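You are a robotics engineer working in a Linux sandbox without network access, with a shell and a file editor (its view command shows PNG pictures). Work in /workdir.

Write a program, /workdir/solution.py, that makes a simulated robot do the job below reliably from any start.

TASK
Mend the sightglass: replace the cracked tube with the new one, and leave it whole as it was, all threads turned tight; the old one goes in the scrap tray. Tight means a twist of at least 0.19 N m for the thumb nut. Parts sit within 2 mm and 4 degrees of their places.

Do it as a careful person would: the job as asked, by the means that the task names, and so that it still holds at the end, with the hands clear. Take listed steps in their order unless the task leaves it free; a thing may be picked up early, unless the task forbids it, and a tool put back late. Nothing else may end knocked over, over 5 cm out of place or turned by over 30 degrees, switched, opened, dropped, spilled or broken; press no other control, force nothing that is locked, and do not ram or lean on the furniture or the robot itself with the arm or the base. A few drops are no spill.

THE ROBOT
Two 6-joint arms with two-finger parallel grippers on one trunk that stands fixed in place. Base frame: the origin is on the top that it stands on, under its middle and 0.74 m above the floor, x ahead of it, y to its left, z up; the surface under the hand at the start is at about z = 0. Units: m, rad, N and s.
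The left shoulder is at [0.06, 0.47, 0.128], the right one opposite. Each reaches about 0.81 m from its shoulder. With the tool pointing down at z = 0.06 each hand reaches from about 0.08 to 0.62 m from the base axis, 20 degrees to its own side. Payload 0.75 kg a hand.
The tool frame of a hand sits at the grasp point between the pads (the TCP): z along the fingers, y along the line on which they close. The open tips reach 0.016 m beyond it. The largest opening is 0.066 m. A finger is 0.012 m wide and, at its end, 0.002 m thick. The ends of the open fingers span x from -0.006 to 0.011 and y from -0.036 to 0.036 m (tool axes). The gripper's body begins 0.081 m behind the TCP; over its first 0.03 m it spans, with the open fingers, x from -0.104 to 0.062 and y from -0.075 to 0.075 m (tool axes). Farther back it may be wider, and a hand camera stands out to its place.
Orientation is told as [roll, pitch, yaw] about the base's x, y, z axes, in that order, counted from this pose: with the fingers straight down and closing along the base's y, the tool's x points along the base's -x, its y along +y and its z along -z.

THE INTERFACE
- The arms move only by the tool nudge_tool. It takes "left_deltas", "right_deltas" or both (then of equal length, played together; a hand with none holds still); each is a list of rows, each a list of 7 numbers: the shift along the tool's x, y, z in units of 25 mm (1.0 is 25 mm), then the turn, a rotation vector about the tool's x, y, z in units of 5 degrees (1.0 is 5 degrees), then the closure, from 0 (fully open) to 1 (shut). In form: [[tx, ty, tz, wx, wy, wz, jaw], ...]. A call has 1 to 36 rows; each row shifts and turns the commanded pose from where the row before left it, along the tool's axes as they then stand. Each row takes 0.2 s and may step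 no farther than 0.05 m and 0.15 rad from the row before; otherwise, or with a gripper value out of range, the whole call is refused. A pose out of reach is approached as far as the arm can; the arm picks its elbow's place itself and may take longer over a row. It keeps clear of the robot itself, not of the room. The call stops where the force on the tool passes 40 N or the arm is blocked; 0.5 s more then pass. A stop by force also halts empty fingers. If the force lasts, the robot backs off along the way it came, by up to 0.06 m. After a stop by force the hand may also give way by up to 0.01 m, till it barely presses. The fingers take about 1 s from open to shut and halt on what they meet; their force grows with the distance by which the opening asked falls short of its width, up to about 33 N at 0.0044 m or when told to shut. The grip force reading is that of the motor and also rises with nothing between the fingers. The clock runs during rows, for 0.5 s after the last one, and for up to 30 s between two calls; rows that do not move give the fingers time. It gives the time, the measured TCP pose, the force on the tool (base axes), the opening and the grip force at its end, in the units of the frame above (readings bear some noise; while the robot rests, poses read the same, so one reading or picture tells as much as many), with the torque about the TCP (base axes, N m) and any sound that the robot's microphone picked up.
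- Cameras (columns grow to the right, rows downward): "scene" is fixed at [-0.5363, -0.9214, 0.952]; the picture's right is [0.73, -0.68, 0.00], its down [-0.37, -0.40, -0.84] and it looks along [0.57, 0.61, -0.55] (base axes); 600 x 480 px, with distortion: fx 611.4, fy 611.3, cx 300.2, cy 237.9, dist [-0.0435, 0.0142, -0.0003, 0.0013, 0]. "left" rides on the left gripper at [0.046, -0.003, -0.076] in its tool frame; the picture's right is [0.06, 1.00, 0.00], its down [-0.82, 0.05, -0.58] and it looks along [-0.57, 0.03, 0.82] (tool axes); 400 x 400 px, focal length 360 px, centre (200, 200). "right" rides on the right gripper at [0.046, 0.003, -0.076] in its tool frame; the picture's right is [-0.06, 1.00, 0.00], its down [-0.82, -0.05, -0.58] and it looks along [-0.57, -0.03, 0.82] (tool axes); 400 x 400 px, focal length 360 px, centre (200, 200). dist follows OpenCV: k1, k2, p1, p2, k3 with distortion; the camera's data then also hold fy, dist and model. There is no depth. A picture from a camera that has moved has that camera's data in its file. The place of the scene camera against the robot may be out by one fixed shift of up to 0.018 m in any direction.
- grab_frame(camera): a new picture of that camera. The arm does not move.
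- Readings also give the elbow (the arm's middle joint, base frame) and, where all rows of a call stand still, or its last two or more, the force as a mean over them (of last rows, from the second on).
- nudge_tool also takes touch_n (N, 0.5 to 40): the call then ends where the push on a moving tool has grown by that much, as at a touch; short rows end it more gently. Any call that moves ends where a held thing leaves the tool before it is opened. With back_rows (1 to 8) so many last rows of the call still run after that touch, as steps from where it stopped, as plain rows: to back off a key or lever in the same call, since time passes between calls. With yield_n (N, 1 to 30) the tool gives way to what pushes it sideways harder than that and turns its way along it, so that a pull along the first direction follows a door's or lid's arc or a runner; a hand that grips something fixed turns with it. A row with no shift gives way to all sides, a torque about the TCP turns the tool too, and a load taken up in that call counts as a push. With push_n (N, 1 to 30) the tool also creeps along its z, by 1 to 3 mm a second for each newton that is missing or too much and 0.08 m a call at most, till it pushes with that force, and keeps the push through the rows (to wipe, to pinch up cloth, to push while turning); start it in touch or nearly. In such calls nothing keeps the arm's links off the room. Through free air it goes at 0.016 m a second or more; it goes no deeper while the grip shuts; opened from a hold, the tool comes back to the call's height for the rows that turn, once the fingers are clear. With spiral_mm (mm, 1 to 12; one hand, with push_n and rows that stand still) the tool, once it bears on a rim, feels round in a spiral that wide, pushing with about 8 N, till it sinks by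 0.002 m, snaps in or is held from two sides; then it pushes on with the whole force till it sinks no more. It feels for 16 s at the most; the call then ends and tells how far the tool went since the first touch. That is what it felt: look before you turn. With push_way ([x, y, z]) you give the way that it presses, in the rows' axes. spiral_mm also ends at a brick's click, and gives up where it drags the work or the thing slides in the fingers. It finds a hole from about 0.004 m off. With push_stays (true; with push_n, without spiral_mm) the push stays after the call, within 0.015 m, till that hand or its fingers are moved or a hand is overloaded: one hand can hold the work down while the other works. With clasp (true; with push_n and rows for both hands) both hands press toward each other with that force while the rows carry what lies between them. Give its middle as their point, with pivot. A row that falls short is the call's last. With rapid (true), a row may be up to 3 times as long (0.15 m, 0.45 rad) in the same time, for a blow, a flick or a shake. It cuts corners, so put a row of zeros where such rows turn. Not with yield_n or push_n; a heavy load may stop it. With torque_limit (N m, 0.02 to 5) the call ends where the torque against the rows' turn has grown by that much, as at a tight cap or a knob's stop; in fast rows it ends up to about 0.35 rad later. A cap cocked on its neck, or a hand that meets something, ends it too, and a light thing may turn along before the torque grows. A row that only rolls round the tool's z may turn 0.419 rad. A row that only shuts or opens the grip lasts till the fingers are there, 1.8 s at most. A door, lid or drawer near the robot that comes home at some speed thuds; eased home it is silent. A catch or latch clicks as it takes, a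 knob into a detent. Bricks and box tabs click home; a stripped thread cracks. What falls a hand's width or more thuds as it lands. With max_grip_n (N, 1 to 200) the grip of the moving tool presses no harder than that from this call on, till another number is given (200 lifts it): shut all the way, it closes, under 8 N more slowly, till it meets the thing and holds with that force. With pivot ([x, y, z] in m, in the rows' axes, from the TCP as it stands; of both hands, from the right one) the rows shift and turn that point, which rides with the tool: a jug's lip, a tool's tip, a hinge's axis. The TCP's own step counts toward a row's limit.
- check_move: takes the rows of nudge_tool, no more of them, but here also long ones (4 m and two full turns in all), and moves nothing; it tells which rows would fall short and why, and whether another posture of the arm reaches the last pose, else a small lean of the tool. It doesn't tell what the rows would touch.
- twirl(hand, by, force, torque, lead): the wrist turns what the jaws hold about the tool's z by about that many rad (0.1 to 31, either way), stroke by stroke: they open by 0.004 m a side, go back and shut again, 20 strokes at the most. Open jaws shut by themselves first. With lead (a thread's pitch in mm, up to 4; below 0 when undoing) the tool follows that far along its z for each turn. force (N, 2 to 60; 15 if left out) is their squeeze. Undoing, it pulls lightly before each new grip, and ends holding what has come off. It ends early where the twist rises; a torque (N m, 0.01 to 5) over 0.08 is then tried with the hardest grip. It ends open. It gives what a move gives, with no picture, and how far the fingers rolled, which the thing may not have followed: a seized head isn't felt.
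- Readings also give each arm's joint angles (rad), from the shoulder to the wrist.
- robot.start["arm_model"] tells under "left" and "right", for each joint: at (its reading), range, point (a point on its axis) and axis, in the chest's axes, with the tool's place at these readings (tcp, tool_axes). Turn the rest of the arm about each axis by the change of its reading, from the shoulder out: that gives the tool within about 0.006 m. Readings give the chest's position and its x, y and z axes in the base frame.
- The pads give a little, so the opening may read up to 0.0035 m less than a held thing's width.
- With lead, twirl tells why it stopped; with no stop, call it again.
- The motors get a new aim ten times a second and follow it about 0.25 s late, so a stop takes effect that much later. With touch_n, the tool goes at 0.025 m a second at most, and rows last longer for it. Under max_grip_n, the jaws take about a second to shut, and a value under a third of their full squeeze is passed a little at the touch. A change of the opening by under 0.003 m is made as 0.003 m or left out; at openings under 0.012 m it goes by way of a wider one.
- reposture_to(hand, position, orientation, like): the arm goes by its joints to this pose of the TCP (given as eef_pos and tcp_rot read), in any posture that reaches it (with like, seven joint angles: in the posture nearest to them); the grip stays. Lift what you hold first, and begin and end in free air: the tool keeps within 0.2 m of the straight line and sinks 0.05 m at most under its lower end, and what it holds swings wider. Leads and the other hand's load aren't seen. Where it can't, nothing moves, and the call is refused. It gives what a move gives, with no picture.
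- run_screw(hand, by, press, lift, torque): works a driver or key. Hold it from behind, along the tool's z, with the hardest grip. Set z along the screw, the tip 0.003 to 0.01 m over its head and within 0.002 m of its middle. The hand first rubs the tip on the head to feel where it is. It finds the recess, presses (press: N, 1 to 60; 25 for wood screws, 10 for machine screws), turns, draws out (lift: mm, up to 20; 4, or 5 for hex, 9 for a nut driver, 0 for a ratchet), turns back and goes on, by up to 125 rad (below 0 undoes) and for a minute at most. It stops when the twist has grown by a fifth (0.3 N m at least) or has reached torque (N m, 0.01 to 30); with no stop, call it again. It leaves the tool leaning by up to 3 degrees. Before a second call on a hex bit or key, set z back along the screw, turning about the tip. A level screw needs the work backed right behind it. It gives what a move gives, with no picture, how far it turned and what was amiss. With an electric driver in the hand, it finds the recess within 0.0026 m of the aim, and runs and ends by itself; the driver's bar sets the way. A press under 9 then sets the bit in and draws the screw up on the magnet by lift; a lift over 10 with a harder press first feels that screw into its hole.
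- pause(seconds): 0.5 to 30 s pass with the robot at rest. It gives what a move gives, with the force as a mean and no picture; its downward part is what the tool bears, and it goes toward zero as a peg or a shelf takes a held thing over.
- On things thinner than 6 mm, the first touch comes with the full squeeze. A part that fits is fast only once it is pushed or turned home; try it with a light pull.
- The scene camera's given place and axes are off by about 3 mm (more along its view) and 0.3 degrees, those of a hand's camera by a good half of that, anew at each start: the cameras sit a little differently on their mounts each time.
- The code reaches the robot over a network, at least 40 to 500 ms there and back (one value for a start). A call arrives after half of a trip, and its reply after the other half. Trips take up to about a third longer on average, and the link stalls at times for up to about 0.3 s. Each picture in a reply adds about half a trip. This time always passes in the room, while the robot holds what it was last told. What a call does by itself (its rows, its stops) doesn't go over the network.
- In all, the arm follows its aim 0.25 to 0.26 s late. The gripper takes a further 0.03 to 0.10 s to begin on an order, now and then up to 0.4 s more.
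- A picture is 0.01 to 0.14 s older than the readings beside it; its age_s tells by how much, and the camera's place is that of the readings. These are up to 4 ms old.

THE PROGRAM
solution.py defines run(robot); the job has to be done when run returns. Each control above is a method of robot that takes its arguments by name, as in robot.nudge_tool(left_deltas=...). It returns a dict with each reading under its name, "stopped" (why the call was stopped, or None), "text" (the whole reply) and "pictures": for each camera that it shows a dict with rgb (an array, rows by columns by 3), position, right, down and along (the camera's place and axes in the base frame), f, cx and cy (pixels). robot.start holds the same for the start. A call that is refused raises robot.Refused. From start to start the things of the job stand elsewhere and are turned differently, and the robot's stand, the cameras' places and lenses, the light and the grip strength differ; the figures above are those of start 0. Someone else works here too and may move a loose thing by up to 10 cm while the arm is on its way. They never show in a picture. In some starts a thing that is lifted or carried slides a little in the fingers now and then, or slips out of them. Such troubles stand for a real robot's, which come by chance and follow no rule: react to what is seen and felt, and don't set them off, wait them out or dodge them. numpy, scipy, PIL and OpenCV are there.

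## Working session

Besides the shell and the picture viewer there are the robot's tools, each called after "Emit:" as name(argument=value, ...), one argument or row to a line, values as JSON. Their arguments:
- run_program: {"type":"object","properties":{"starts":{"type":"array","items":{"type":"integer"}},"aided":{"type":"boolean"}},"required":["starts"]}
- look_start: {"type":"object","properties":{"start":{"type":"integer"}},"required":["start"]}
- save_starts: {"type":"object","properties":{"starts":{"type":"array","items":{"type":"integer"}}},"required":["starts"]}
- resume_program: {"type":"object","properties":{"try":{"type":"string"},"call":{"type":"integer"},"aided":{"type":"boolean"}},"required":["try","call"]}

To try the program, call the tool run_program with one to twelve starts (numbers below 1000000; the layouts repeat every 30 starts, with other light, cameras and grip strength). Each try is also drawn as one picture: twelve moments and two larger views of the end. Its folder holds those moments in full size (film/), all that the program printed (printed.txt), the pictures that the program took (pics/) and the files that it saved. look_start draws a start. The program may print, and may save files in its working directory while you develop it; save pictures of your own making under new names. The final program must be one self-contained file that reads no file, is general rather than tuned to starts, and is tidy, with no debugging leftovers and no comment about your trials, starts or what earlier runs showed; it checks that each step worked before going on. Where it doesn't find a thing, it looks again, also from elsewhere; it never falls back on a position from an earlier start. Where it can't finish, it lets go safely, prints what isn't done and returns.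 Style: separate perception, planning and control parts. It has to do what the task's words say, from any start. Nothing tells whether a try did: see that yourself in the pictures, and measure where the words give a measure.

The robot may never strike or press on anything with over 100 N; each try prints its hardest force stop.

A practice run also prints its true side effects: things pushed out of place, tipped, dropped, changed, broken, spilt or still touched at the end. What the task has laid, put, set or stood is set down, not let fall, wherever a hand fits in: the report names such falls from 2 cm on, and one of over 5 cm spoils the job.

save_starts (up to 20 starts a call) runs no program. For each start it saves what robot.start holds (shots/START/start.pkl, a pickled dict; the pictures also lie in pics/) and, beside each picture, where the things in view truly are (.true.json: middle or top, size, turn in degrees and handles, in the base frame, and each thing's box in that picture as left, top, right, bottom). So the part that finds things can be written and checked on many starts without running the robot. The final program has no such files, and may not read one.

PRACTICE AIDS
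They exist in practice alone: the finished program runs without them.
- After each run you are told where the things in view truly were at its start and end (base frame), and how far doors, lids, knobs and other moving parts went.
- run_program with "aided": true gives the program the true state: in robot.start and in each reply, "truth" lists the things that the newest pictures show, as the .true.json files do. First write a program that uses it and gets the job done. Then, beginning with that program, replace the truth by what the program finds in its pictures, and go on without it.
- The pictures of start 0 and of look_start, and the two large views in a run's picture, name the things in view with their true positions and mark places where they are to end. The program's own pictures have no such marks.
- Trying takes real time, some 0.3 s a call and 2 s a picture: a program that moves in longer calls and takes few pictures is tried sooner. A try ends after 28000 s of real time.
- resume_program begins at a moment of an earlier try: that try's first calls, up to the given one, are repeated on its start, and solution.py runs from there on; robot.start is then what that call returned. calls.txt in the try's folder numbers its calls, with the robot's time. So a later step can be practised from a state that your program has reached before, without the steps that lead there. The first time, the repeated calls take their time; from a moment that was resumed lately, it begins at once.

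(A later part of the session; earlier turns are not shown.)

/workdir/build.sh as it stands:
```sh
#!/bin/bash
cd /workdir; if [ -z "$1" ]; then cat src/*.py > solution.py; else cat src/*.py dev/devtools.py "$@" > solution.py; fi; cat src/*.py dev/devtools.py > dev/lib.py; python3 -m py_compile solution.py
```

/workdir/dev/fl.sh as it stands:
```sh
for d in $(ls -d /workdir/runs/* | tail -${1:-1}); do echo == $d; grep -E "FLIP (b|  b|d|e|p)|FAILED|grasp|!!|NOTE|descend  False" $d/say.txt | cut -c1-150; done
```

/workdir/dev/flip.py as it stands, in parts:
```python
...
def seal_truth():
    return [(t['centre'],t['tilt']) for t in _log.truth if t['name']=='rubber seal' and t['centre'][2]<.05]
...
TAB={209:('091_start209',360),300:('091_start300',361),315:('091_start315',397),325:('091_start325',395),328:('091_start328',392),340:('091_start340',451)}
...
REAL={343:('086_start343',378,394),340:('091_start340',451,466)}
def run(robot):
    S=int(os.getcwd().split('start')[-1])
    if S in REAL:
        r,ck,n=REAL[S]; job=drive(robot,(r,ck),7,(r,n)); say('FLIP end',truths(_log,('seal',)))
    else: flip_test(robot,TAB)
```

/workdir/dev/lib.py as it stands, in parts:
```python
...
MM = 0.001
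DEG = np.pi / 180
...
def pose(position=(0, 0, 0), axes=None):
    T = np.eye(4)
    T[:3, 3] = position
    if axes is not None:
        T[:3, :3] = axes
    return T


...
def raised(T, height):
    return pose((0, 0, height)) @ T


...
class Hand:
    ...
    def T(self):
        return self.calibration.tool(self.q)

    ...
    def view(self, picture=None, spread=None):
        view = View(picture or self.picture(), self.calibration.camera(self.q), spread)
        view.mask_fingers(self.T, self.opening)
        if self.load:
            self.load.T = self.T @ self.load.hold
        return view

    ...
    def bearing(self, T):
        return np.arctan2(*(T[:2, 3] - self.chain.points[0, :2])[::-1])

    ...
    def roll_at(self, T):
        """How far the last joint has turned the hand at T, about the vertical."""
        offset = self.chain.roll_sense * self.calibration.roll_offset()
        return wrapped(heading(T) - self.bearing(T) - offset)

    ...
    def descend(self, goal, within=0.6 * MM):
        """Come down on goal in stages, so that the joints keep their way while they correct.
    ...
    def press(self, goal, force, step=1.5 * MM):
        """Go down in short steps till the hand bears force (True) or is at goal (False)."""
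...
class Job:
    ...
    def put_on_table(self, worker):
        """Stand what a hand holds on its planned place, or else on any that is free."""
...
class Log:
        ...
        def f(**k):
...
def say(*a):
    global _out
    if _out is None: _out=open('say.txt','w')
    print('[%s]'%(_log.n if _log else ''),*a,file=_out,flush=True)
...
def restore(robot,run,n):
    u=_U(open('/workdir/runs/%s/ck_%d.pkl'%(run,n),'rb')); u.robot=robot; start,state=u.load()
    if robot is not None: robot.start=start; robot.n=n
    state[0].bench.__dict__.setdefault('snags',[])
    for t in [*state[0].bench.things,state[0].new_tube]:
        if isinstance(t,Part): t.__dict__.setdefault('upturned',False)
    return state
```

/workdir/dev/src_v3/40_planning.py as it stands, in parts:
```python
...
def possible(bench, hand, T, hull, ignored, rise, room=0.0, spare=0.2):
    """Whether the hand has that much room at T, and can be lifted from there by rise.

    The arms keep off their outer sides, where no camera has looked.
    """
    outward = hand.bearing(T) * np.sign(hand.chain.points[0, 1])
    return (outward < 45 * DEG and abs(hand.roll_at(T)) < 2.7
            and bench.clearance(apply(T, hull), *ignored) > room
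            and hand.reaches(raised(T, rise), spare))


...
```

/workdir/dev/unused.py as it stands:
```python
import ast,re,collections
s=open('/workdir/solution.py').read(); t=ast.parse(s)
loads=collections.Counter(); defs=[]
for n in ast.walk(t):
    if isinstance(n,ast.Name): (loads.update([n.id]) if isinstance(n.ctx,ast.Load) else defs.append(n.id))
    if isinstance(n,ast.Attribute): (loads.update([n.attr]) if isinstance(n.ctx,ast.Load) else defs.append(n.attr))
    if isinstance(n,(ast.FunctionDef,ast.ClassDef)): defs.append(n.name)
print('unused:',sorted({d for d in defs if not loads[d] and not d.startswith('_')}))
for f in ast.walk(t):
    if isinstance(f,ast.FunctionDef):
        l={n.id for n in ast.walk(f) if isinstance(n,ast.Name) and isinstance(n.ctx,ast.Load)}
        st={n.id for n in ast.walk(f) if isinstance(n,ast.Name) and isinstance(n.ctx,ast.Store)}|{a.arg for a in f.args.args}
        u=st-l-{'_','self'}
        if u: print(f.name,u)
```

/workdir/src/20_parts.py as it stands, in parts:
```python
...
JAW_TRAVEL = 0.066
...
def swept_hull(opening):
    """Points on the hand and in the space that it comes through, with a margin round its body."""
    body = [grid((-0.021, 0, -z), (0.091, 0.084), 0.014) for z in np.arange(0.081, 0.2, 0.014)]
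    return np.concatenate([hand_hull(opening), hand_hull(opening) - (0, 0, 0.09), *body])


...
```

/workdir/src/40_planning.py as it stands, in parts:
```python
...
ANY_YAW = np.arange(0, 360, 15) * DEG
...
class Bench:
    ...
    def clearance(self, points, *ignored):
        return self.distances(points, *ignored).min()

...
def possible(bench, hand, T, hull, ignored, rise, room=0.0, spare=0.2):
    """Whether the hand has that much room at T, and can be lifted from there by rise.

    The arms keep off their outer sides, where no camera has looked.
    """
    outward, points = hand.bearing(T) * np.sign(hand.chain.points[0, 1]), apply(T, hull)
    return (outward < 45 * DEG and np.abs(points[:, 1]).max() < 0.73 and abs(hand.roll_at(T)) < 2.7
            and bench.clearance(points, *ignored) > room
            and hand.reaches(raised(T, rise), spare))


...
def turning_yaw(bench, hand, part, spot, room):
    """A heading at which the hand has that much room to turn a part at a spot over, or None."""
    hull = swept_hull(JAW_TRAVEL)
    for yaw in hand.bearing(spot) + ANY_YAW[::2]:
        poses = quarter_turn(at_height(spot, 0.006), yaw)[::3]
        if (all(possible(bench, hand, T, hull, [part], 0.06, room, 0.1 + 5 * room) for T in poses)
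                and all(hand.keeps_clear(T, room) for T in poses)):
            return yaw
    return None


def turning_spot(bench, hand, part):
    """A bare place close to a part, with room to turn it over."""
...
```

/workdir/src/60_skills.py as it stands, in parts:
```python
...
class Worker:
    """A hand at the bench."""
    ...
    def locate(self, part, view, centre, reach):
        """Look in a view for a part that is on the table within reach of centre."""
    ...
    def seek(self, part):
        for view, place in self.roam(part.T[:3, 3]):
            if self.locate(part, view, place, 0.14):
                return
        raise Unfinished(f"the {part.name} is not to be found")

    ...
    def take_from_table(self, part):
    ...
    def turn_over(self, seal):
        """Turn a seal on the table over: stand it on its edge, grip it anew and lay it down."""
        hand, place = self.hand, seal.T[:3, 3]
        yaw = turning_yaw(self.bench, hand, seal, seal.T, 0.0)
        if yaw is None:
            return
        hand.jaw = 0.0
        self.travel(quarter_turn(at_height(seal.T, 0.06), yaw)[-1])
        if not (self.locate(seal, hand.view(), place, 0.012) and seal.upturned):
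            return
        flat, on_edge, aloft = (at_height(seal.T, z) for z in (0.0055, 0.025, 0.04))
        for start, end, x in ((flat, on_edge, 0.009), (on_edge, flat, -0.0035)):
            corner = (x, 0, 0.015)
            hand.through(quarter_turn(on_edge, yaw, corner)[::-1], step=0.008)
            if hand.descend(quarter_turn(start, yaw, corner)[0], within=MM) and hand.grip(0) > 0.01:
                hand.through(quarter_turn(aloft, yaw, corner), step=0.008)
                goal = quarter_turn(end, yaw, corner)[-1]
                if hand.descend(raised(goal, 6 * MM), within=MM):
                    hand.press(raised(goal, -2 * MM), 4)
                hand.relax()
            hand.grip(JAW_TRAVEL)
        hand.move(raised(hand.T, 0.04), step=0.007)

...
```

Emit:
resume_program(
  try="091_start325",
  call=395,
  aided=true,
)

```text
start 325: the program ran to its end; ended at 1257 s after 406 calls; force stops 0; side effects: none; picture: runs/105_start325/film.png
truly, at the start (base frame, m): rubber seal middle [0.22, 0.11, 0.063], turned -90.0 degrees; new tube middle [0.292, 0.306, 0.038], turned 10.0 degrees; top flange middle [0.22, 0.11, 0.152], turned -90.0 degrees; thumb nut middle [0.264, 0.11, 0.164], turned -90.0 degrees; thumb nut middle [0.198, 0.148, 0.164], turned -90.0 degrees; thumb nut middle [0.198, 0.072, 0.164], turned -90.0 degrees; cracked tube middle [0.22, 0.11, 0.099], turned -90.0 degrees; scrap tray top [0.213, -0.079, 0.004], turned -85.0 degrees; leaflet middle [0.503, 0.311, 0.133], turned -85.0 degrees
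truly, at the end (base frame, m): rubber seal middle [0.22, 0.111, 0.063], turned -88.0 degrees; new tube middle [0.22, 0.111, 0.099], turned -17.0 degrees; rubber seal middle [0.22, 0.112, 0.134], turned -143.0 degrees; top flange middle [0.046, 0.234, 0.017], turned -77.0 degrees; thumb nut middle [0.179, 0.272, 0.018], turned -70.0 degrees; thumb nut middle [-0.061, 0.277, 0.018], turned -80.0 degrees; thumb nut middle [-0.067, 0.186, 0.018], turned -44.0 degrees; cracked tube middle [0.091, -0.067, 0.038], turned -106.0 degrees; scrap tray top [0.213, -0.079, 0.004], turned -85.0 degrees; scrap tray middle [0.213, -0.079, 0.02], turned -85.0 degrees; can bell middle [-0.05, 0.09, 0.015], turned -77.0 degrees; leaflet middle [0.503, 0.311, 0.133], turned -85.0 degrees
```

Emit:
resume_program(
  try="091_start300",
  call=361,
  aided=true,
)

```text
start 300: the program ran to its end; ended at 1108 s after 307 calls; force stops 0; side effects: none; picture: runs/106_start300/film.png
truly, at the start (base frame, m): new tube middle [0.271, 0.253, 0.038], turned 127.0 degrees; top flange middle [0.22, 0.11, 0.152], turned -90.0 degrees; thumb nut middle [0.264, 0.11, 0.164], turned -90.0 degrees; thumb nut middle [0.198, 0.148, 0.164], turned -90.0 degrees; thumb nut middle [0.198, 0.072, 0.164], turned -90.0 degrees; cracked tube middle [0.22, 0.11, 0.099], turned -90.0 degrees; scrap tray top [0.143, -0.185, 0.004], turned -78.0 degrees; leaflet middle [0.513, 0.299, 0.133], turned -92.0 degrees
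truly, at the end (base frame, m): rubber seal middle [0.22, 0.11, 0.063], turned -89.0 degrees; new tube middle [0.221, 0.11, 0.099], turned 129.0 degrees; rubber seal middle [0.22, 0.11, 0.134], turned -140.0 degrees; top flange middle [0.057, 0.242, 0.017], turned -105.0 degrees; thumb nut middle [0.346, 0.321, 0.018], turned 36.0 degrees; thumb nut middle [-0.052, 0.281, 0.018], turned -77.0 degrees; thumb nut middle [-0.052, 0.193, 0.018], turned -38.0 degrees; cracked tube middle [0.128, -0.058, 0.038], turned -120.0 degrees; scrap tray top [0.143, -0.185, 0.004], turned -78.0 degrees; can bell middle [-0.05, 0.09, 0.015], turned -77.0 degrees; scrap tray middle [0.143, -0.185, 0.02], turned -78.0 degrees; leaflet middle [0.513, 0.299, 0.133], turned -92.0 degrees
```

Emit:
resume_program(
  try="091_start340",
  call=466,
  aided=true,
)

```text
start 340: the program ran to its end; ended at 817 s after 64 calls; force stops 0; side effects: none; picture: runs/107_start340/film.png
truly, at the start (base frame, m): rubber seal middle [0.17, 0.06, 0.063], turned -90.0 degrees; new tube middle [0.166, 0.231, 0.038], turned 153.0 degrees; top flange middle [0.17, 0.06, 0.152], turned -90.0 degrees; thumb nut middle [0.214, 0.06, 0.164], turned -90.0 degrees; thumb nut middle [0.148, 0.098, 0.164], turned -90.0 degrees; thumb nut middle [0.148, 0.022, 0.164], turned -90.0 degrees; cracked tube middle [0.17, 0.06, 0.099], turned -90.0 degrees; scrap tray top [0.083, -0.248, 0.004], turned -77.0 degrees; leaflet middle [0.398, 0.253, 0.133], turned -95.0 degrees; scrap tray middle [0.083, -0.248, 0.02], turned -77.0 degrees
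truly, at the end (base frame, m): rubber seal middle [0.17, 0.06, 0.063], turned -92.0 degrees; new tube middle [0.17, 0.06, 0.099], turned 167.0 degrees; rubber seal middle [0.17, 0.06, 0.134], turned -74.0 degrees; top flange middle [0.035, 0.23, 0.017], turned -89.0 degrees; thumb nut middle [0.225, 0.3, 0.018], turned 22.0 degrees; thumb nut middle [-0.065, 0.291, 0.018], turned -63.0 degrees; thumb nut middle [-0.115, 0.231, 0.018], turned -46.0 degrees; cracked tube middle [0.084, -0.059, 0.038], turned -119.0 degrees; scrap tray top [0.083, -0.248, 0.004], turned -77.0 degrees; leaflet middle [0.398, 0.253, 0.133], turned -95.0 degrees; can bell middle [-0.1, 0.04, 0.015], turned -77.0 degrees; scrap tray middle [0.083, -0.248, 0.02], turned -77.0 degrees
```

```bash
cd /workdir && dev/fl.sh 4 | cut -c1-120
```

```text
== /workdir/runs/104_start315
[412] grasp ['upper seal'] True t816 p [ 43.78 270.77  24.71] yaw-0  w6.8 Fz0 Tz0.02 TRUE [0.04, 0.247] foot 0.0 tilt 17
[416] FLIP planned in 6.3 s
[436] FLIP begins [299.04 490.48   0.  ] r 0.24 []
[457] FLIP   before opening [([0.29, 0.493, 0.025], 90)] F3
[464] FLIP   before opening [([0.289, 0.492, 0.024], 90)] F-5
[468] FLIP done [([0.289, 0.492, 0.024], 90)]
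[594] NOTE near miss 3 at 73/87 ends 30 5 look_at
[597] FAILED Unfinished('the upper seal is not to be found') seek:1639 < _seek:2402 < take_from_table:1691 < fetch:2075 
== /workdir/runs/105_start325
[410] grasp ['upper seal'] True t729 p [264.31 421.51  24.04] yaw60  w5.8 Fz-1 Tz-0.02 TRUE [0.282, 0.402] foot 0.0 tilt
[414] FLIP planned in 1.1 s
[433] FLIP begins [289.32 389.74   0.  ] r 0.24 []
[454] FLIP   before opening [([0.291, 0.384, 0.025], 93)] F1
[466] FLIP   before opening [([0.261, 0.419, 0.006], 0)] F3
[470] FLIP done [([0.261, 0.419, 0.006], 0)]
[487] grasp ['upper seal'] True t834 p [257.1  444.37  21.66] yaw15  w1.1 Fz5 Tz0.01 TRUE [0.261, 0.416] foot 0.0 tilt 0
[512] FLIP begins [289.62 390.51   0.  ] r 0.24 []
[519] FLIP done [([0.29, 0.384, 0.006], 0)]
[532] grasp ['upper seal'] True t896 p [267.8  392.9   21.92] yaw90  w2.2 Fz1 Tz-0.03 TRUE [0.292, 0.383] foot 0.0 tilt 
[554] FLIP begins [290.28 389.53  -0.  ] r 0.24 []
[561] FLIP done [([0.291, 0.382, 0.006], 0)]
[572] grasp ['upper seal'] True t945 p [269.75 391.75  23.39] yaw90  w2.2 Fz0 Tz0.01 TRUE [0.294, 0.381] foot 0.0 tilt 0
[596] FLIP begins [289.71 390.75   0.  ] r 0.24 []
[616] descend  False t1006 p [287.42 402.74  39.32] yaw101 miss [-0.55 -1.07  1.2  -0.61 -0.02 -0.07] w21.6 Fz16 Tz-0.29
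[618] FLIP   before opening [([0.29, 0.384, 0.024], 89)] F10
[625] FLIP   before opening [([0.294, 0.352, 0.006], 0)] F-5
[629] FLIP done [([0.294, 0.352, 0.006], 0)]
[637] NOTE seek upper seal [291.02 388.13   1.35] [292.72 356.63  -0.11]
[647] grasp ['upper seal'] True t1047 p [270.91 360.31  21.56] yaw90  w0.7 Fz4 Tz-0.08 TRUE [0.295, 0.349] foot 0.0 tilt
[655]   hold upper seal [ 0.7  -1.21  2.45  0.01 -5.34 -0.  ] NOTE slid
[669] FLIP begins [290.77 390.08   0.  ] r 0.24 []
[676] FLIP done [([0.301, 0.384, 0.006], 0)]
[691] grasp ['upper seal'] True t1103 p [277.56 386.56  23.44] yaw105  w2.2 Fz-0 Tz-0.03 TRUE [0.302, 0.382] foot 0.0 ti
[714] FLIP begins [290.13 390.81   0.  ] r 0.24 []
[733] descend  False t1162 p [290.16 403.08  42.42] yaw102 miss [ 1.39 -1.48  4.29 -1.11 -0.31  0.95] w21.2 Fz32 Tz-0.37
[735] FLIP   before opening [([0.293, 0.383, 0.024], 89)] F17
[750] FLIP   before opening [([0.291, 0.384, 0.006], 180)] F8
[754] FLIP done [([0.292, 0.385, 0.006], 180)]
[765] grasp ['upper seal'] True t1208 p [268.52 387.98  22.04] yaw105  w6.5 Fz0 Tz0.00 TRUE [0.291, 0.383] foot 0.0 tilt
[801] FLIP end rubber seal [0.22, 0.111, 0.063] y-88.0 t0; rubber seal [0.22, 0.112, 0.134] y-143.0 t180
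== /workdir/runs/106_start300
[372] grasp ['upper seal'] True t685 p [242.8  371.05  23.37] yaw30  w6.8 Fz0 Tz0.01 TRUE [0.256, 0.353] foot 0.0 tilt 1
[376] FLIP planned in 2.2 s
[394] FLIP begins [260.57 390.45   0.  ] r 0.22 []
[420] FLIP   before opening [([0.267, 0.395, 0.026], 90)] F1
[441] FLIP   before opening [([0.267, 0.391, 0.007], 6)] F-0
[445] FLIP done [([0.267, 0.391, 0.006], 0)]
[459] grasp ['upper seal'] True t811 p [248.66 407.47  21.92] yaw45  w1.5 Fz-0 Tz-0.02 TRUE [0.269, 0.391] foot 0.0 tilt
[482] FLIP begins [259.51 389.66  -0.  ] r 0.22 []
[506] FLIP   before opening [([0.264, 0.391, 0.026], 90)] F-1
[513] FLIP   before opening [([0.243, 0.363, 0.006], 0)] F2
[517] FLIP done []
[525] NOTE seek upper seal [258.99 390.53  -0.71] [237.92 361.65  -0.06]
[542] grasp ['upper seal'] True t926 p [242.63 382.47  22.46] yaw-0  w2.3 Fz2 Tz-0.01 TRUE [0.245, 0.361] foot 0.0 tilt 
[565] FLIP begins [259.97 390.72   0.  ] r 0.22 []
[589] FLIP   before opening [([0.264, 0.392, 0.026], 90)] F-1
[606] FLIP   before opening [([0.264, 0.39, 0.006], 179)] F6
[610] FLIP done [([0.265, 0.39, 0.006], 180)]
[628] grasp ['upper seal'] True t1051 p [247.37 406.86  21.57] yaw45  w6.1 Fz3 Tz0.02 TRUE [0.265, 0.391] foot 0.0 tilt 
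[668] FLIP end rubber seal [0.22, 0.11, 0.063] y-89.0 t0; rubber seal [0.22, 0.11, 0.134] y-140.0 t180
== /workdir/runs/107_start340
[462] grasp ['upper seal'] True t731 p [-65.98 162.16  22.19] yaw0  w6.8 Fz2 Tz0.03 TRUE [-0.065, 0.143] foot 0.0 tilt 1
[466] NOTE dropped upper seal [ -4.36  95.73 102.53] [([0.17, 0.06, 0.064], 0), ([-0.024, 0.172, 0.006], 0)]
[474] NOTE on glass True [166.99  60.15 129.73] tilt 0.33808153698248516
[489] grasp ['upper seal'] True t770 p [180.8   78.08 150.36] yaw-30  w5.8 Fz2 Tz0.02 TRUE [0.172, 0.062] foot 0.128 til
[530] FLIP end rubber seal [0.17, 0.06, 0.063] y-92.0 t0; rubber seal [0.17, 0.06, 0.134] y-74.0 t180
```

```bash
cd /workdir && python3 - <<'EOF'
def sub(path, old, new):
    s = open(path).read()
    assert s.count(old) == 1, (path, old, s.count(old))
    open(path, "w").write(s.replace(old, new))
P="/workdir/src/"
sub(P+"60_skills.py", '''        for start, end, x in ((flat, on_edge, 0.009), (on_edge, flat, -0.0035)):
            corner = (x, 0, 0.015)
''', '''        for start, end, corner in ((flat, on_edge, (0.009, 0, 0.015)),
                                   (on_edge, flat, (0.002, 0, 0.01))):
''')
sub(P+"60_skills.py", '''                if hand.descend(raised(goal, 6 * MM), within=MM):
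                    hand.press(raised(goal, -2 * MM), 4)
''', '''                if hand.descend(raised(goal, 9 * MM), within=MM):
                    hand.press(raised(goal, -2 * MM), 4)
''')
EOF
cat > dev/flip3.py <<'EOF'
def flip_loop(robot,table,n):
    global _log,SAVE
    SAVE=False
    S=int(os.getcwd().split('start')[-1]); run,ck=table[S]
    robot=_log=Log(robot,None)
    job,k0=restore(robot,run,ck)
    left,glass=job.left,job.glass; hand=left.hand; seal=glass.upper_seal
    _l=Worker.locate
    def lie(s,p,*a):
        r=_l(s,p,*a); say('FLIP locate',r,p.upturned,p.T[:3,3]*1e3,seal_truth()); p.upturned=True; return r
    try:
        left.take_from_table(seal)
        job.spots[seal]=turning_spot(job.bench,hand,seal)
        job.put_on_table(left)
        for _ in range(n):
            Worker.locate=lie; left.turn_over(seal); Worker.locate=_l
            t=seal_truth()
            if t and 45<t[0][1]<135: break
            left.seek(seal)
    except Exception as e:
        import traceback; say('FAILED',repr(e),' < '.join('%s:%d'%(f.name,f.lineno) for f in traceback.extract_tb(e.__traceback__)[::-1]))
def run(robot): flip_loop(robot,TAB,4)
EOF
./build.sh dev/trace.py dev/flip.py dev/flip3.py
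```

```text
(no output)
```

Emit:
resume_program(
  try="091_start315",
  call=397,
  aided=true,
)

```text
start 315: the program ran to its end; ended at 1161 s after 217 calls; force stops 0; side effects: none; picture: runs/108_start315/film.png
truly, at the start (base frame, m): new tube middle [0.248, 0.438, 0.038], turned 176.0 degrees; top flange middle [0.17, 0.11, 0.152], turned -90.0 degrees; thumb nut middle [0.214, 0.11, 0.164], turned -90.0 degrees; thumb nut middle [0.148, 0.072, 0.164], turned -90.0 degrees; cracked tube middle [0.17, 0.11, 0.099], turned -90.0 degrees; scrap tray top [0.086, -0.194, 0.004], turned -64.0 degrees; leaflet middle [0.437, 0.276, 0.133], turned -108.0 degrees
truly, at the end (base frame, m): rubber seal middle [0.17, 0.111, 0.064], turned -93.0 degrees; new tube middle [0.171, 0.111, 0.099], turned 111.0 degrees; rubber seal middle [0.287, 0.468, 0.006], turned -75.0 degrees; top flange middle [0.189, 0.293, 0.017], turned -89.0 degrees; thumb nut middle [-0.019, 0.174, 0.018], turned -29.0 degrees; thumb nut middle [-0.051, 0.245, 0.018], turned -33.0 degrees; thumb nut middle [-0.105, 0.305, 0.018], turned -61.0 degrees; cracked tube middle [0.209, -0.048, 0.038], turned -91.0 degrees; scrap tray top [0.086, -0.194, 0.004], turned -64.0 degrees; leaflet middle [0.437, 0.276, 0.133], turned -108.0 degrees
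```

Emit:
resume_program(
  try="091_start325",
  call=395,
  aided=true,
)

```text
start 325: the program ran to its end; ended at 1018 s after 219 calls; force stops 0; side effects: none; picture: runs/109_start325/film.png
truly, at the start (base frame, m): rubber seal middle [0.22, 0.11, 0.063], turned -90.0 degrees; new tube middle [0.292, 0.306, 0.038], turned 10.0 degrees; top flange middle [0.22, 0.11, 0.152], turned -90.0 degrees; thumb nut middle [0.264, 0.11, 0.164], turned -90.0 degrees; thumb nut middle [0.198, 0.148, 0.164], turned -90.0 degrees; thumb nut middle [0.198, 0.072, 0.164], turned -90.0 degrees; cracked tube middle [0.22, 0.11, 0.099], turned -90.0 degrees; scrap tray top [0.213, -0.079, 0.004], turned -85.0 degrees; leaflet middle [0.503, 0.311, 0.133], turned -85.0 degrees
truly, at the end (base frame, m): rubber seal middle [0.22, 0.111, 0.064], turned -88.0 degrees; new tube middle [0.22, 0.111, 0.099], turned -17.0 degrees; rubber seal middle [0.293, 0.383, 0.006], turned -37.0 degrees; top flange middle [0.046, 0.234, 0.017], turned -77.0 degrees; thumb nut middle [0.179, 0.272, 0.018], turned -70.0 degrees; thumb nut middle [-0.061, 0.277, 0.018], turned -80.0 degrees; thumb nut middle [-0.067, 0.186, 0.018], turned -44.0 degrees; cracked tube middle [0.091, -0.067, 0.038], turned -106.0 degrees; scrap tray top [0.213, -0.079, 0.004], turned -85.0 degrees; leaflet middle [0.503, 0.311, 0.133], turned -85.0 degrees; scrap tray middle [0.213, -0.079, 0.02], turned -85.0 degrees
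```

```bash
cd /workdir && for d in $(ls -d runs/* | tail -2); do echo == $d; grep -E "FLIP (l|  b|d|grip 0.000)|FAILED|!!|NOTE|descend  False" $d/say.txt | cut -c1-130; done
```

```text
== runs/108_start315
[441] FLIP locate True False [298.33 491.67   0.57] [([0.293, 0.497, 0.006], 180)]
[448] FLIP grip 0.000 w22.0 p [304.74 497.52  20.97] tilt 55 [([0.293, 0.498, 0.006], 178)]
[461] FLIP   before opening [([0.292, 0.494, 0.024], 88)] F-2
[467] FLIP grip 0.000 w0.0 p [302.71 499.45  32.23] tilt 55 [([0.289, 0.465, 0.006], 0)]
[468] FLIP   before opening [([0.289, 0.465, 0.006], 0)] F-6
[472] FLIP done [([0.289, 0.465, 0.006], 0)]
[476] NOTE seek upper seal [298.33 491.67   0.57] [296.54 453.96   0.11]
[482] FLIP locate True True [297.06 457.48   1.98] [([0.289, 0.465, 0.006], 0)]
[493] FLIP grip 0.000 w22.0 p [292.88 451.07  20.71] tilt 55 [([0.293, 0.463, 0.006], 1)]
[502] FLIP   before opening [([0.291, 0.468, 0.025], 90)] F2
[509] FLIP grip 0.000 w21.6 p [291.85 451.79  33.01] tilt 55 [([0.294, 0.467, 0.024], 90)]
[517] FLIP   before opening [([0.291, 0.465, 0.006], 178)] F6
[521] FLIP done [([0.291, 0.465, 0.006], 180)]
[531] FLIP locate True False [297.73 456.88   1.61] [([0.291, 0.465, 0.006], 180)]
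[539] FLIP grip 0.000 w21.6 p [295.01 450.31  22.84] tilt 55 [([0.296, 0.463, 0.006], 178)]
[548] FLIP   before opening [([0.292, 0.465, 0.024], 91)] F2
[555] FLIP grip 0.000 w21.3 p [293.95 450.53  33.04] tilt 55 [([0.295, 0.464, 0.024], 90)]
[563] FLIP   before opening [([0.29, 0.465, 0.006], 2)] F7
[567] FLIP done [([0.285, 0.467, 0.006], 0)]
[577] FLIP locate True True [292.64 459.69   2.08] [([0.285, 0.467, 0.006], 0)]
[585] FLIP grip 0.000 w21.3 p [288.92 453.67  22.56] tilt 55 [([0.289, 0.465, 0.006], 1)]
[586]   !! stopped in row 6 (left hand): the held thing left the tool; the commanded pose is now the measured one []
[599] FLIP   before opening [([0.287, 0.468, 0.006], 0)] F-1
[605] FLIP grip 0.000 w0.0 p [289.76 452.43  32.26] tilt 55 [([0.287, 0.468, 0.006], 0)]
[606] FLIP   before opening [([0.287, 0.468, 0.006], 0)] F4
[610] FLIP done [([0.287, 0.468, 0.006], 0)]
== runs/109_start325
[434] FLIP locate True False [290.29 388.05   1.39] [([0.29, 0.383, 0.006], 180)]
[446] FLIP grip 0.000 w22.0 p [291.07 381.6   20.87] tilt 55 [([0.29, 0.384, 0.006], 180)]
[452] FLIP   before opening [([0.289, 0.385, 0.025], 90)] F1
[458] FLIP grip 0.000 w21.2 p [292.06 379.51  32.6 ] tilt 56 [([0.291, 0.385, 0.024], 90)]
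[466] FLIP   before opening [([0.29, 0.383, 0.006], 1)] F8
[470] FLIP done [([0.29, 0.383, 0.006], 0)]
[480] FLIP locate True True [290.9  387.8    1.44] [([0.29, 0.383, 0.006], 0)]
[487] FLIP grip 0.000 w21.6 p [291.76 381.42  20.38] tilt 55 [([0.291, 0.384, 0.006], 0)]
[496] FLIP   before opening [([0.289, 0.386, 0.024], 90)] F5
[502] FLIP grip 0.000 w21.2 p [293.29 380.22  32.65] tilt 55 [([0.292, 0.386, 0.024], 90)]
[508] descend  False t871 p [289.37 395.38  22.73] yaw100 miss [-0.22  0.32  1.19 -0.04 -0.7  -0.27] w21.2 Fz22 Tz-0.22 
[510] FLIP   before opening [([0.291, 0.383, 0.006], 180)] F11
[514] FLIP done [([0.291, 0.383, 0.006], 180)]
[524] FLIP locate True False [291.11 387.86   1.14] [([0.291, 0.383, 0.006], 180)]
[533] FLIP grip 0.000 w21.6 p [291.63 381.98  21.18] tilt 55 [([0.291, 0.384, 0.006], 180)]
[546] FLIP   before opening [([0.292, 0.386, 0.024], 90)] F4
[552] FLIP grip 0.000 w21.2 p [292.7  380.95  31.92] tilt 55 [([0.292, 0.385, 0.024], 90)]
[560] FLIP   before opening [([0.291, 0.384, 0.006], 0)] F-0
[564] FLIP done [([0.292, 0.384, 0.006], 0)]
[574] FLIP locate True False [292.15 388.84  -3.05] [([0.292, 0.384, 0.006], 0)]
[581] FLIP grip 0.000 w21.6 p [292.84 382.87  20.19] tilt 55 [([0.292, 0.384, 0.006], 0)]
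[589] FLIP   before opening [([0.291, 0.386, 0.024], 90)] F1
[596] FLIP grip 0.000 w21.2 p [292.87 382.09  33.03] tilt 55 [([0.292, 0.387, 0.025], 90)]
[606] FLIP   before opening [([0.293, 0.383, 0.006], 180)] F7
[610] FLIP done [([0.293, 0.383, 0.006], 180)]
```

```bash
cd /workdir && python3 - <<'EOF'
def sub(path, old, new):
    s = open(path).read()
    assert s.count(old) == 1, (path, old, s.count(old))
    open(path, "w").write(s.replace(old, new))
sub("src/60_skills.py", "if not (self.locate(seal, hand.view(), place, 0.012) and seal.upturned):", "if not self.locate(seal, hand.view(), place, 0.012):")
sub("dev/flip.py", "    if S in REAL:", "    if S==343:")
EOF
./build.sh dev/trace.py dev/flip.py; sed -n '/def turn_over/,/def insert/p' src/60_skills.py
```

```text
    def turn_over(self, seal):
        """Turn a seal on the table over: stand it on its edge, grip it anew and lay it down."""
        hand, place = self.hand, seal.T[:3, 3]
        yaw = turning_yaw(self.bench, hand, seal, seal.T, 0.0)
        if yaw is None:
            return
        hand.jaw = 0.0
        self.travel(quarter_turn(at_height(seal.T, 0.06), yaw)[-1])
        if not self.locate(seal, hand.view(), place, 0.012):
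            return
        flat, on_edge, aloft = (at_height(seal.T, z) for z in (0.0055, 0.025, 0.04))
        for start, end, corner in ((flat, on_edge, (0.009, 0, 0.015)),
                                   (on_edge, flat, (0.002, 0, 0.01))):
            hand.through(quarter_turn(on_edge, yaw, corner)[::-1], step=0.008)
            if hand.descend(quarter_turn(start, yaw, corner)[0], within=MM) and hand.grip(0) > 0.01:
                hand.through(quarter_turn(aloft, yaw, corner), step=0.008)
                goal = quarter_turn(end, yaw, corner)[-1]
                if hand.descend(raised(goal, 9 * MM), within=MM):
                    hand.press(raised(goal, -2 * MM), 4)
                hand.relax()
            hand.grip(JAW_TRAVEL)
        hand.move(raised(hand.T, 0.04), step=0.007)

    def insert(self, glass, yaws):
```

Emit:
resume_program(
  try="091_start315",
  call=397,
  aided=true,
)

```text
start 315: the program ran to its end; ended at 1166 s after 223 calls; force stops 0; side effects: none; picture: runs/110_start315/film.png
truly, at the start (base frame, m): new tube middle [0.248, 0.438, 0.038], turned 176.0 degrees; top flange middle [0.17, 0.11, 0.152], turned -90.0 degrees; thumb nut middle [0.214, 0.11, 0.164], turned -90.0 degrees; thumb nut middle [0.148, 0.072, 0.164], turned -90.0 degrees; cracked tube middle [0.17, 0.11, 0.099], turned -90.0 degrees; scrap tray top [0.086, -0.194, 0.004], turned -64.0 degrees; leaflet middle [0.437, 0.276, 0.133], turned -108.0 degrees
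truly, at the end (base frame, m): rubber seal middle [0.17, 0.111, 0.063], turned -93.0 degrees; new tube middle [0.171, 0.111, 0.099], turned 112.0 degrees; rubber seal middle [0.17, 0.111, 0.134], turned 18.0 degrees; top flange middle [0.189, 0.293, 0.017], turned -89.0 degrees; thumb nut middle [-0.019, 0.174, 0.018], turned -29.0 degrees; thumb nut middle [-0.051, 0.245, 0.018], turned -33.0 degrees; thumb nut middle [-0.105, 0.305, 0.018], turned -61.0 degrees; cracked tube middle [0.209, -0.048, 0.038], turned -91.0 degrees; scrap tray top [0.086, -0.194, 0.004], turned -64.0 degrees; can bell middle [-0.1, 0.09, 0.015], turned -77.0 degrees; leaflet middle [0.437, 0.276, 0.133], turned -108.0 degrees; scrap tray middle [0.086, -0.194, 0.02], turned -64.0 degrees
```

Emit:
resume_program(
  try="091_start300",
  call=361,
  aided=true,
)

```text
start 300: the program ran to its end; ended at 1108 s after 307 calls; force stops 0; side effects: none; picture: runs/111_start300/film.png
truly, at the start (base frame, m): new tube middle [0.271, 0.253, 0.038], turned 127.0 degrees; top flange middle [0.22, 0.11, 0.152], turned -90.0 degrees; thumb nut middle [0.264, 0.11, 0.164], turned -90.0 degrees; thumb nut middle [0.198, 0.148, 0.164], turned -90.0 degrees; thumb nut middle [0.198, 0.072, 0.164], turned -90.0 degrees; cracked tube middle [0.22, 0.11, 0.099], turned -90.0 degrees; scrap tray top [0.143, -0.185, 0.004], turned -78.0 degrees; leaflet middle [0.513, 0.299, 0.133], turned -92.0 degrees
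truly, at the end (base frame, m): rubber seal middle [0.22, 0.11, 0.063], turned -89.0 degrees; new tube middle [0.22, 0.11, 0.099], turned 129.0 degrees; rubber seal middle [0.22, 0.11, 0.134], turned -105.0 degrees; top flange middle [0.057, 0.242, 0.017], turned -105.0 degrees; thumb nut middle [0.346, 0.321, 0.018], turned 36.0 degrees; thumb nut middle [-0.052, 0.281, 0.018], turned -77.0 degrees; thumb nut middle [-0.052, 0.193, 0.018], turned -38.0 degrees; cracked tube middle [0.128, -0.058, 0.038], turned -120.0 degrees; scrap tray top [0.143, -0.185, 0.004], turned -78.0 degrees; can bell middle [-0.05, 0.09, 0.015], turned -77.0 degrees; leaflet middle [0.513, 0.299, 0.133], turned -92.0 degrees; scrap tray middle [0.143, -0.185, 0.02], turned -78.0 degrees
```

Emit:
resume_program(
  try="091_start340",
  call=451,
  aided=true,
)

```text
start 340: the program ran to its end; ended at 841 s after 91 calls; force stops 0; side effects: none; picture: runs/112_start340/film.png
truly, at the start (base frame, m): rubber seal middle [0.17, 0.06, 0.063], turned -90.0 degrees; new tube middle [0.166, 0.231, 0.038], turned 153.0 degrees; top flange middle [0.17, 0.06, 0.152], turned -90.0 degrees; thumb nut middle [0.214, 0.06, 0.164], turned -90.0 degrees; thumb nut middle [0.148, 0.098, 0.164], turned -90.0 degrees; thumb nut middle [0.148, 0.022, 0.164], turned -90.0 degrees; cracked tube middle [0.17, 0.06, 0.099], turned -90.0 degrees; scrap tray top [0.083, -0.248, 0.004], turned -77.0 degrees; leaflet middle [0.398, 0.253, 0.133], turned -95.0 degrees; scrap tray middle [0.083, -0.248, 0.02], turned -77.0 degrees
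truly, at the end (base frame, m): rubber seal middle [0.17, 0.06, 0.063], turned -92.0 degrees; new tube middle [0.17, 0.06, 0.099], turned 166.0 degrees; rubber seal middle [0.17, 0.06, 0.134], turned -71.0 degrees; top flange middle [0.035, 0.23, 0.017], turned -89.0 degrees; thumb nut middle [0.225, 0.3, 0.018], turned 22.0 degrees; thumb nut middle [-0.065, 0.291, 0.018], turned -63.0 degrees; thumb nut middle [-0.115, 0.231, 0.018], turned -46.0 degrees; cracked tube middle [0.084, -0.059, 0.038], turned -119.0 degrees; scrap tray top [0.083, -0.248, 0.004], turned -77.0 degrees; leaflet middle [0.398, 0.253, 0.133], turned -95.0 degrees; can bell middle [-0.1, 0.04, 0.015], turned -77.0 degrees; scrap tray middle [0.083, -0.248, 0.02], turned -77.0 degrees
```

```bash
cd /workdir && dev/fl.sh 3 | cut -c1-120
```

```text
== /workdir/runs/110_start315
[409] grasp ['upper seal'] True t811 p [ 42.95 271.85  23.47] yaw0  w6.8 Fz0 Tz0.07 TRUE [0.039, 0.248] foot 0.0 tilt 18
[413] FLIP planned in 6.7 s
[431] FLIP begins [299.04 489.87   0.  ] r 0.24 []
[457] FLIP   before opening [([0.291, 0.493, 0.025], 90)] F1
[474] FLIP   before opening [([0.29, 0.494, 0.006], 2)] F-2
[478] FLIP done [([0.29, 0.494, 0.006], 0)]
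[488] grasp ['upper seal'] True t950 p [314.58 471.89  21.9 ] yaw-120  w1.3 Fz6 Tz0.02 TRUE [0.29, 0.494] foot 0.0 tilt 
[496]   hold upper seal [ 0.7  -1.35  6.24 -0.03 -1.34 -0.  ] NOTE slid
[518] FLIP begins [303.33 489.61   0.  ] r 0.24 []
[548] FLIP   before opening [([0.295, 0.492, 0.024], 90)] F-1
[565] FLIP   before opening [([0.295, 0.493, 0.006], 179)] F-1
[569] FLIP done [([0.295, 0.493, 0.006], 180)]
[584] grasp ['upper seal'] True t1108 p [318.56 472.18  23.97] yaw-120  w6.4 Fz-1 Tz0.03 TRUE [0.296, 0.493] foot 0.0 ti
[620] FLIP end rubber seal [0.17, 0.111, 0.063] y-93.0 t0; rubber seal [0.17, 0.111, 0.134] y18.0 t180
== /workdir/runs/111_start300
[373] grasp ['upper seal'] True t686 p [242.88 370.86  25.1 ] yaw30  w6.8 Fz-0 Tz0.01 TRUE [0.256, 0.353] foot 0.0 tilt 
[377] FLIP planned in 2.0 s
[396] FLIP begins [260.05 390.53   0.  ] r 0.22 []
[421] FLIP   before opening [([0.264, 0.391, 0.025], 89)] F-1
[442] FLIP   before opening [([0.265, 0.391, 0.012], 0)] F1
[446] FLIP done [([0.274, 0.392, 0.006], 0)]
[462] grasp ['upper seal'] True t815 p [256.57 408.74  23.76] yaw45  w2.3 Fz0 Tz0.05 TRUE [0.277, 0.391] foot 0.0 tilt 1
[486] FLIP begins [259.4  389.19   0.  ] r 0.22 []
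[514] FLIP   before opening [([0.265, 0.392, 0.024], 90)] F-1
[521] FLIP   before opening [([0.254, 0.365, 0.006], 0)] F2
[525] FLIP done [([0.254, 0.365, 0.006], 0)]
[533] NOTE seek upper seal [259.01 390.36  -0.83] [249.49 364.48  -0.14]
[550] grasp ['upper seal'] True t936 p [234.87 381.44  23.42] yaw45  w1.9 Fz-0 Tz-0.02 TRUE [0.255, 0.365] foot 0.0 tilt
[558]   hold upper seal [ 1.31 -1.3   5.67 -0.   -0.02 -0.  ] NOTE slid
[579] FLIP begins [260.42 391.05   0.  ] r 0.22 []
[606] FLIP   before opening [([0.269, 0.392, 0.025], 90)] F1
[624] FLIP   before opening [([0.266, 0.391, 0.01], 179)] F1
[628] FLIP done [([0.263, 0.401, 0.006], 180)]
[640] grasp ['upper seal'] True t1067 p [241.87 414.74  23.78] yaw60  w5.7 Fz-2 Tz0.01 TRUE [0.264, 0.403] foot 0.001 ti
[668] FLIP end rubber seal [0.22, 0.11, 0.063] y-89.0 t0; rubber seal [0.22, 0.11, 0.134] y-105.0 t180
== /workdir/runs/112_start340
[466] grasp ['upper seal'] True t736 p [-66.17 162.56  23.67] yaw0  w6.8 Fz-1 Tz0.02 TRUE [-0.065, 0.143] foot 0.0 tilt 
[470] FLIP planned in 9.1 s
[494] FLIP begins [340.55 560.31   0.  ] r 0.29 []
[496] FLIP done [([0.347, 0.561, 0.006], 180)]
[506] grasp ['upper seal'] True t794 p [317.45 558.61  20.79] yaw105  w6.6 Fz4 Tz0.03 TRUE [0.345, 0.561] foot 0.0 tilt 
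[542] FLIP end rubber seal [0.17, 0.06, 0.063] y-92.0 t0; rubber seal [0.17, 0.06, 0.134] y-71.0 t180
```

```bash
cd /workdir && python3 - <<'EOF'
def sub(path, old, new):
    s = open(path).read()
    assert s.count(old) == 1, (path, old, s.count(old))
    open(path, "w").write(s.replace(old, new))
sub("src/40_planning.py", '''    return (outward < 45 * DEG and np.abs(points[:, 1]).max() < 0.73 and abs(hand.roll_at(T)) < 2.7
            and bench.clearance(points, *ignored) > room
''', '''    return (outward < 45 * DEG and abs(hand.roll_at(T)) < 2.7
            and min(0.73 - np.abs(points[:, 1]).max(), bench.clearance(points, *ignored)) > room
''')
EOF
awk 'length>100' src/*.py; ./build.sh dev/trace.py dev/flip.py
```

```text
(no output)
```

Emit:
resume_program(
  try="091_start340",
  call=451,
  aided=true,
)

```text
start 340: the program ran to its end; ended at 904 s after 136 calls; force stops 0; side effects: sg seal is still touched; picture: runs/113_start340/film.png
truly, at the start (base frame, m): rubber seal middle [0.17, 0.06, 0.063], turned -90.0 degrees; new tube middle [0.166, 0.231, 0.038], turned 153.0 degrees; top flange middle [0.17, 0.06, 0.152], turned -90.0 degrees; thumb nut middle [0.214, 0.06, 0.164], turned -90.0 degrees; thumb nut middle [0.148, 0.098, 0.164], turned -90.0 degrees; thumb nut middle [0.148, 0.022, 0.164], turned -90.0 degrees; cracked tube middle [0.17, 0.06, 0.099], turned -90.0 degrees; scrap tray top [0.083, -0.248, 0.004], turned -77.0 degrees; leaflet middle [0.398, 0.253, 0.133], turned -95.0 degrees; scrap tray middle [0.083, -0.248, 0.02], turned -77.0 degrees
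truly, at the end (base frame, m): rubber seal middle [0.17, 0.06, 0.064], turned -92.0 degrees; new tube middle [0.17, 0.06, 0.099], turned 166.0 degrees; rubber seal middle [0.346, 0.562, 0.006], turned 153.0 degrees; top flange middle [0.035, 0.23, 0.017], turned -89.0 degrees; thumb nut middle [0.225, 0.3, 0.018], turned 22.0 degrees; thumb nut middle [-0.065, 0.291, 0.018], turned -63.0 degrees; thumb nut middle [-0.115, 0.231, 0.018], turned -46.0 degrees; cracked tube middle [0.084, -0.059, 0.038], turned -119.0 degrees; scrap tray top [0.083, -0.248, 0.004], turned -77.0 degrees; leaflet middle [0.398, 0.253, 0.133], turned -95.0 degrees; scrap tray middle [0.083, -0.248, 0.02], turned -77.0 degrees
```

```bash
cd /workdir && dev/fl.sh 1 | cut -c1-120; ./build.sh; python3 dev/unused.py; wc -l solution.py; md5sum solution.py; grep -n -i -E "truth|open\(|pickle|start [0-9]|debug|TODO" solution.py | head; sed -n 1,40p solution.py
```

```text
== /workdir/runs/113_start340
[466] grasp ['upper seal'] True t737 p [-64.84 162.27  22.42] yaw0  w6.8 Fz1 Tz0.00 TRUE [-0.063, 0.143] foot 0.0 tilt 1
[470] FLIP planned in 10.6 s
[491] FLIP begins [340.28 559.62   0.  ] r 0.29 []
[513] FLIP   before opening [([0.348, 0.561, 0.025], 90)] F-2
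[531] FLIP   before opening [([0.347, 0.559, 0.006], 3)] F8
[535] FLIP done [([0.349, 0.556, 0.006], 0)]
[546] grasp ['upper seal'] True t853 p [339.89 577.27  22.26] yaw15  w1.2 Fz0 Tz-0.04 TRUE [0.349, 0.554] foot 0.0 tilt 
[554]   hold upper seal [ 1.28 -1.34  6.66 -0.06  0.23 -0.  ] NOTE slid
[573] FLIP begins [338.88 560.14   0.  ] r 0.29 []
[587] FAILED Unreachable('the left hand cannot reach that far') through:1404 < turn_over:1813 < _turn:2467 < transfer:20
unused: []
2242 solution.py
164fd293a1cf5ff94acd704e58465ae9  solution.py
"""Mend the sight glass: put the new tube in place of the cracked one, and scrap that.

Parts of this file, in order: geometry, the parts' shapes, perception, planning, control,
and the job itself.
"""

from contextlib import suppress
from itertools import product

import cv2
import numpy as np
from scipy import ndimage
from scipy.spatial.transform import Rotation

# --------------------------------------------------------------------------------------
# Geometry
# --------------------------------------------------------------------------------------

MM = 0.001
DEG = np.pi / 180
TURN = 2 * np.pi
FINGERS_DOWN = np.diag([-1.0, 1.0, -1.0])
BLUE_LINE = 2


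def rot(vector):
    return cv2.Rodrigues(np.asarray(vector, float))[0]


def rotvec(matrix):
    return Rotation.from_matrix(matrix).as_rotvec()


def pose(position=(0, 0, 0), axes=None):
    T = np.eye(4)
    T[:3, 3] = position
    if axes is not None:
        T[:3, :3] = axes
    return T
```

```bash
cd /workdir && awk -F'[][]' '$2>=573' runs/113_start340/say.txt | cut -c1-170; python3 - <<'EOF'
import pickle
f=open('/workdir/runs/113_start340/log.pkl','rb'); k=451
while True:
    try: n,kw,r=pickle.load(f)
    except EOFError: break
    if (k>=574 or 495<=k<=508) and n=='nudge_tool': print(k,r['left_joint angles'],r['left_tcp_rot'],r['left_width'])
    k+=1
f=open('/workdir/runs/091_start340/log.pkl','rb'); print(pickle.load(f)[2]['arm_model']['left']['range'])
EOF
```

```text
[573] release   t886 p [336.29 583.33  55.39] yaw15  w22.0 Fz-8 Tz-0.02 
[573] set_down  True t886 p [336.29 583.33  55.39] yaw15  w22.0 Fz-8 Tz-0.02 
[573] FLIP begins [338.88 560.14   0.  ] r 0.29 []
[579]   fit find_on_table b:0.80/160 body[-0.6   0.2  -3.82  0.   -0.01  0.  ]
[579]   fit find_on_table b:0.18/177 body[ 0.54  1.87 -0.19 -0.   -0.    0.  ]
[579]   fit find_on_table b:0.18/177 body[ 0.54  1.87 -0.19 -0.   -0.    0.  ]
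[579]   fit find_on_table b:0.84/225 body[ 1.04  0.15  0.13 -0.01  0.02 -0.  ]
[579]   fit find_on_table b:0.22/236 body[ 2.95  1.77  0.39 -0.01  0.   -0.  ]
[579]   fit find_on_table b:0.22/236 body[ 2.95  1.77  0.39 -0.01  0.   -0.  ]
[579] locate ['upper seal'] True t890 p [345.57 564.33  74.52] yaw18  w66.0 Fz4 Tz-0.04 TRUE [0.346, 0.56] foot 0.0 tilt 0
[585] descend  True t902 p [333.32 558.52  21.15] yaw18 miss [ 0.18  0.41 -0.33  0.21 -0.01 -0.12] w66.0 Fz-12 Tz-0.04 
[587] FLIP grip 0.000 w21.2 p [333.23 558.41  21.94] tilt 55 [([0.346, 0.562, 0.006], 0)]
[587] FAILED Unreachable('the left hand cannot reach that far') through:1404 < turn_over:1813 < _turn:2467 < transfer:2093 < fit_in:2137 < put_seal_on:2165 < flip_test:24
496 [-0.3, 0.365, 0.0, 1.735, -0.019, 1.627, 0.038] [0.045, 0.583, 0.349] 0.0654
498 [-0.311, -0.161, 0.0, 2.906, -0.033, -0.574, 0.045] [-0.044, -0.97, 0.34] 0.0654
499 [-0.311, -0.106, 0.0, 2.92, -0.019, -0.658, 0.044] [-0.056, -0.986, 0.363] 0.0654
500 [-0.3, -0.051, 0.0, 2.918, -0.016, -0.709, 0.038] [-0.052, -0.982, 0.351] 0.0654
501 [-0.3, -0.019, 0.0, 2.918, -0.016, -0.745, 0.038] [-0.052, -0.99, 0.351] 0.0654
502 [-0.309, 0.002, 0.0, 2.923, -0.033, -0.77, 0.049] [-0.061, -0.985, 0.354] 0.0654
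503 [-0.314, 0.005, 0.0, 2.923, -0.045, -0.773, 0.051] [-0.059, -0.985, 0.349] 0.022
505 [-0.305, 0.424, 0.0, 1.749, -0.014, 1.555, 0.04] [0.042, 0.586, 0.354] 0.0216
506 [-0.302, 0.44, 0.0, 1.742, -0.019, 1.555, 0.04] [0.047, 0.592, 0.351] 0.0216
507 [-0.305, 0.438, 0.0, 1.745, -0.017, 1.543, 0.04] [0.046, 0.583, 0.353] 0.0216
508 [-0.305, 0.442, 0.0, 1.747, -0.017, 1.539, 0.04] [0.045, 0.585, 0.353] 0.0216
578 [-0.309, 0.346, 0.0, 1.759, -0.019, 1.621, 0.035] [0.045, 0.581, 0.354] 0.066
580 [-0.302, -0.141, 0.0, 2.908, -0.031, -0.597, 0.051] [-0.055, -0.973, 0.349] 0.066
581 [-0.298, -0.101, 0.0, 2.923, 0.002, -0.658, 0.038] [-0.059, -0.976, 0.37] 0.066
582 [-0.302, -0.051, 0.0, 2.923, -0.019, -0.702, 0.035] [-0.044, -0.97, 0.34] 0.066
583 [-0.305, -0.023, 0.0, 2.922, -0.01, -0.73, 0.042] [-0.058, -0.972, 0.367] 0.066
584 [-0.304, 0.005, 0.0, 2.92, -0.023, -0.764, 0.045] [-0.059, -0.979, 0.358] 0.066
585 [-0.304, -0.002, 0.0, 2.92, -0.014, -0.761, 0.035] [-0.049, -0.985, 0.349] 0.066
586 [-0.309, -0.007, 0.0, 2.922, -0.024, -0.756, 0.042] [-0.052, -0.984, 0.351] 0.0212
[[-3.05433, 3.05433], [-1.81514, 1.22173], [0.0, 0.0], [0.03491, 3.10669], [-3.05433, 3.05433], [-1.8326, 2.19911], [-3.05433, 3.05433]]
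```

```bash
cd /workdir && python3 - <<'EOF'
def sub(path, old, new):
    s = open(path).read()
    assert s.count(old) == 1, (path, old, s.count(old))
    open(path, "w").write(s.replace(old, new))
sub("src/40_planning.py", '''    """A heading at which the hand has that much room to turn a part at a spot over, or None."""
    hull = swept_hull(JAW_TRAVEL)
    for yaw in hand.bearing(spot) + ANY_YAW[::2]:
''', '''    """A heading at which the hand has that much room to turn a part at a spot over, or None.

    Headed straight away from its base, the wrist would have to pass its stretched pose.
    """
    hull = swept_hull(JAW_TRAVEL)
    for yaw in hand.bearing(spot) + ANY_YAW[2::2]:
''')
EOF
./build.sh dev/trace.py dev/flip.py
```

```text
(no output)
```

Emit:
resume_program(
  try="091_start340",
  call=451,
  aided=true,
)

```text
start 340: the program ran to its end; ended at 737 s after 16 calls; force stops 0; side effects: sg seal is still touched; picture: runs/114_start340/film.png
truly, at the start (base frame, m): rubber seal middle [0.17, 0.06, 0.063], turned -90.0 degrees; new tube middle [0.166, 0.231, 0.038], turned 153.0 degrees; top flange middle [0.17, 0.06, 0.152], turned -90.0 degrees; thumb nut middle [0.214, 0.06, 0.164], turned -90.0 degrees; thumb nut middle [0.148, 0.098, 0.164], turned -90.0 degrees; thumb nut middle [0.148, 0.022, 0.164], turned -90.0 degrees; cracked tube middle [0.17, 0.06, 0.099], turned -90.0 degrees; scrap tray top [0.083, -0.248, 0.004], turned -77.0 degrees; leaflet middle [0.398, 0.253, 0.133], turned -95.0 degrees; scrap tray middle [0.083, -0.248, 0.02], turned -77.0 degrees
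truly, at the end (base frame, m): rubber seal middle [0.17, 0.06, 0.064], turned -92.0 degrees; new tube middle [0.17, 0.06, 0.099], turned 166.0 degrees; rubber seal middle [-0.064, 0.141, 0.021], turned -59.0 degrees; top flange middle [0.035, 0.23, 0.017], turned -89.0 degrees; thumb nut middle [0.225, 0.3, 0.018], turned 22.0 degrees; thumb nut middle [-0.065, 0.291, 0.018], turned -63.0 degrees; thumb nut middle [-0.115, 0.231, 0.018], turned -46.0 degrees; cracked tube middle [0.084, -0.059, 0.038], turned -119.0 degrees; scrap tray top [0.083, -0.248, 0.004], turned -77.0 degrees; can bell middle [-0.1, 0.04, 0.015], turned -77.0 degrees; scrap tray middle [0.083, -0.248, 0.02], turned -77.0 degrees
```

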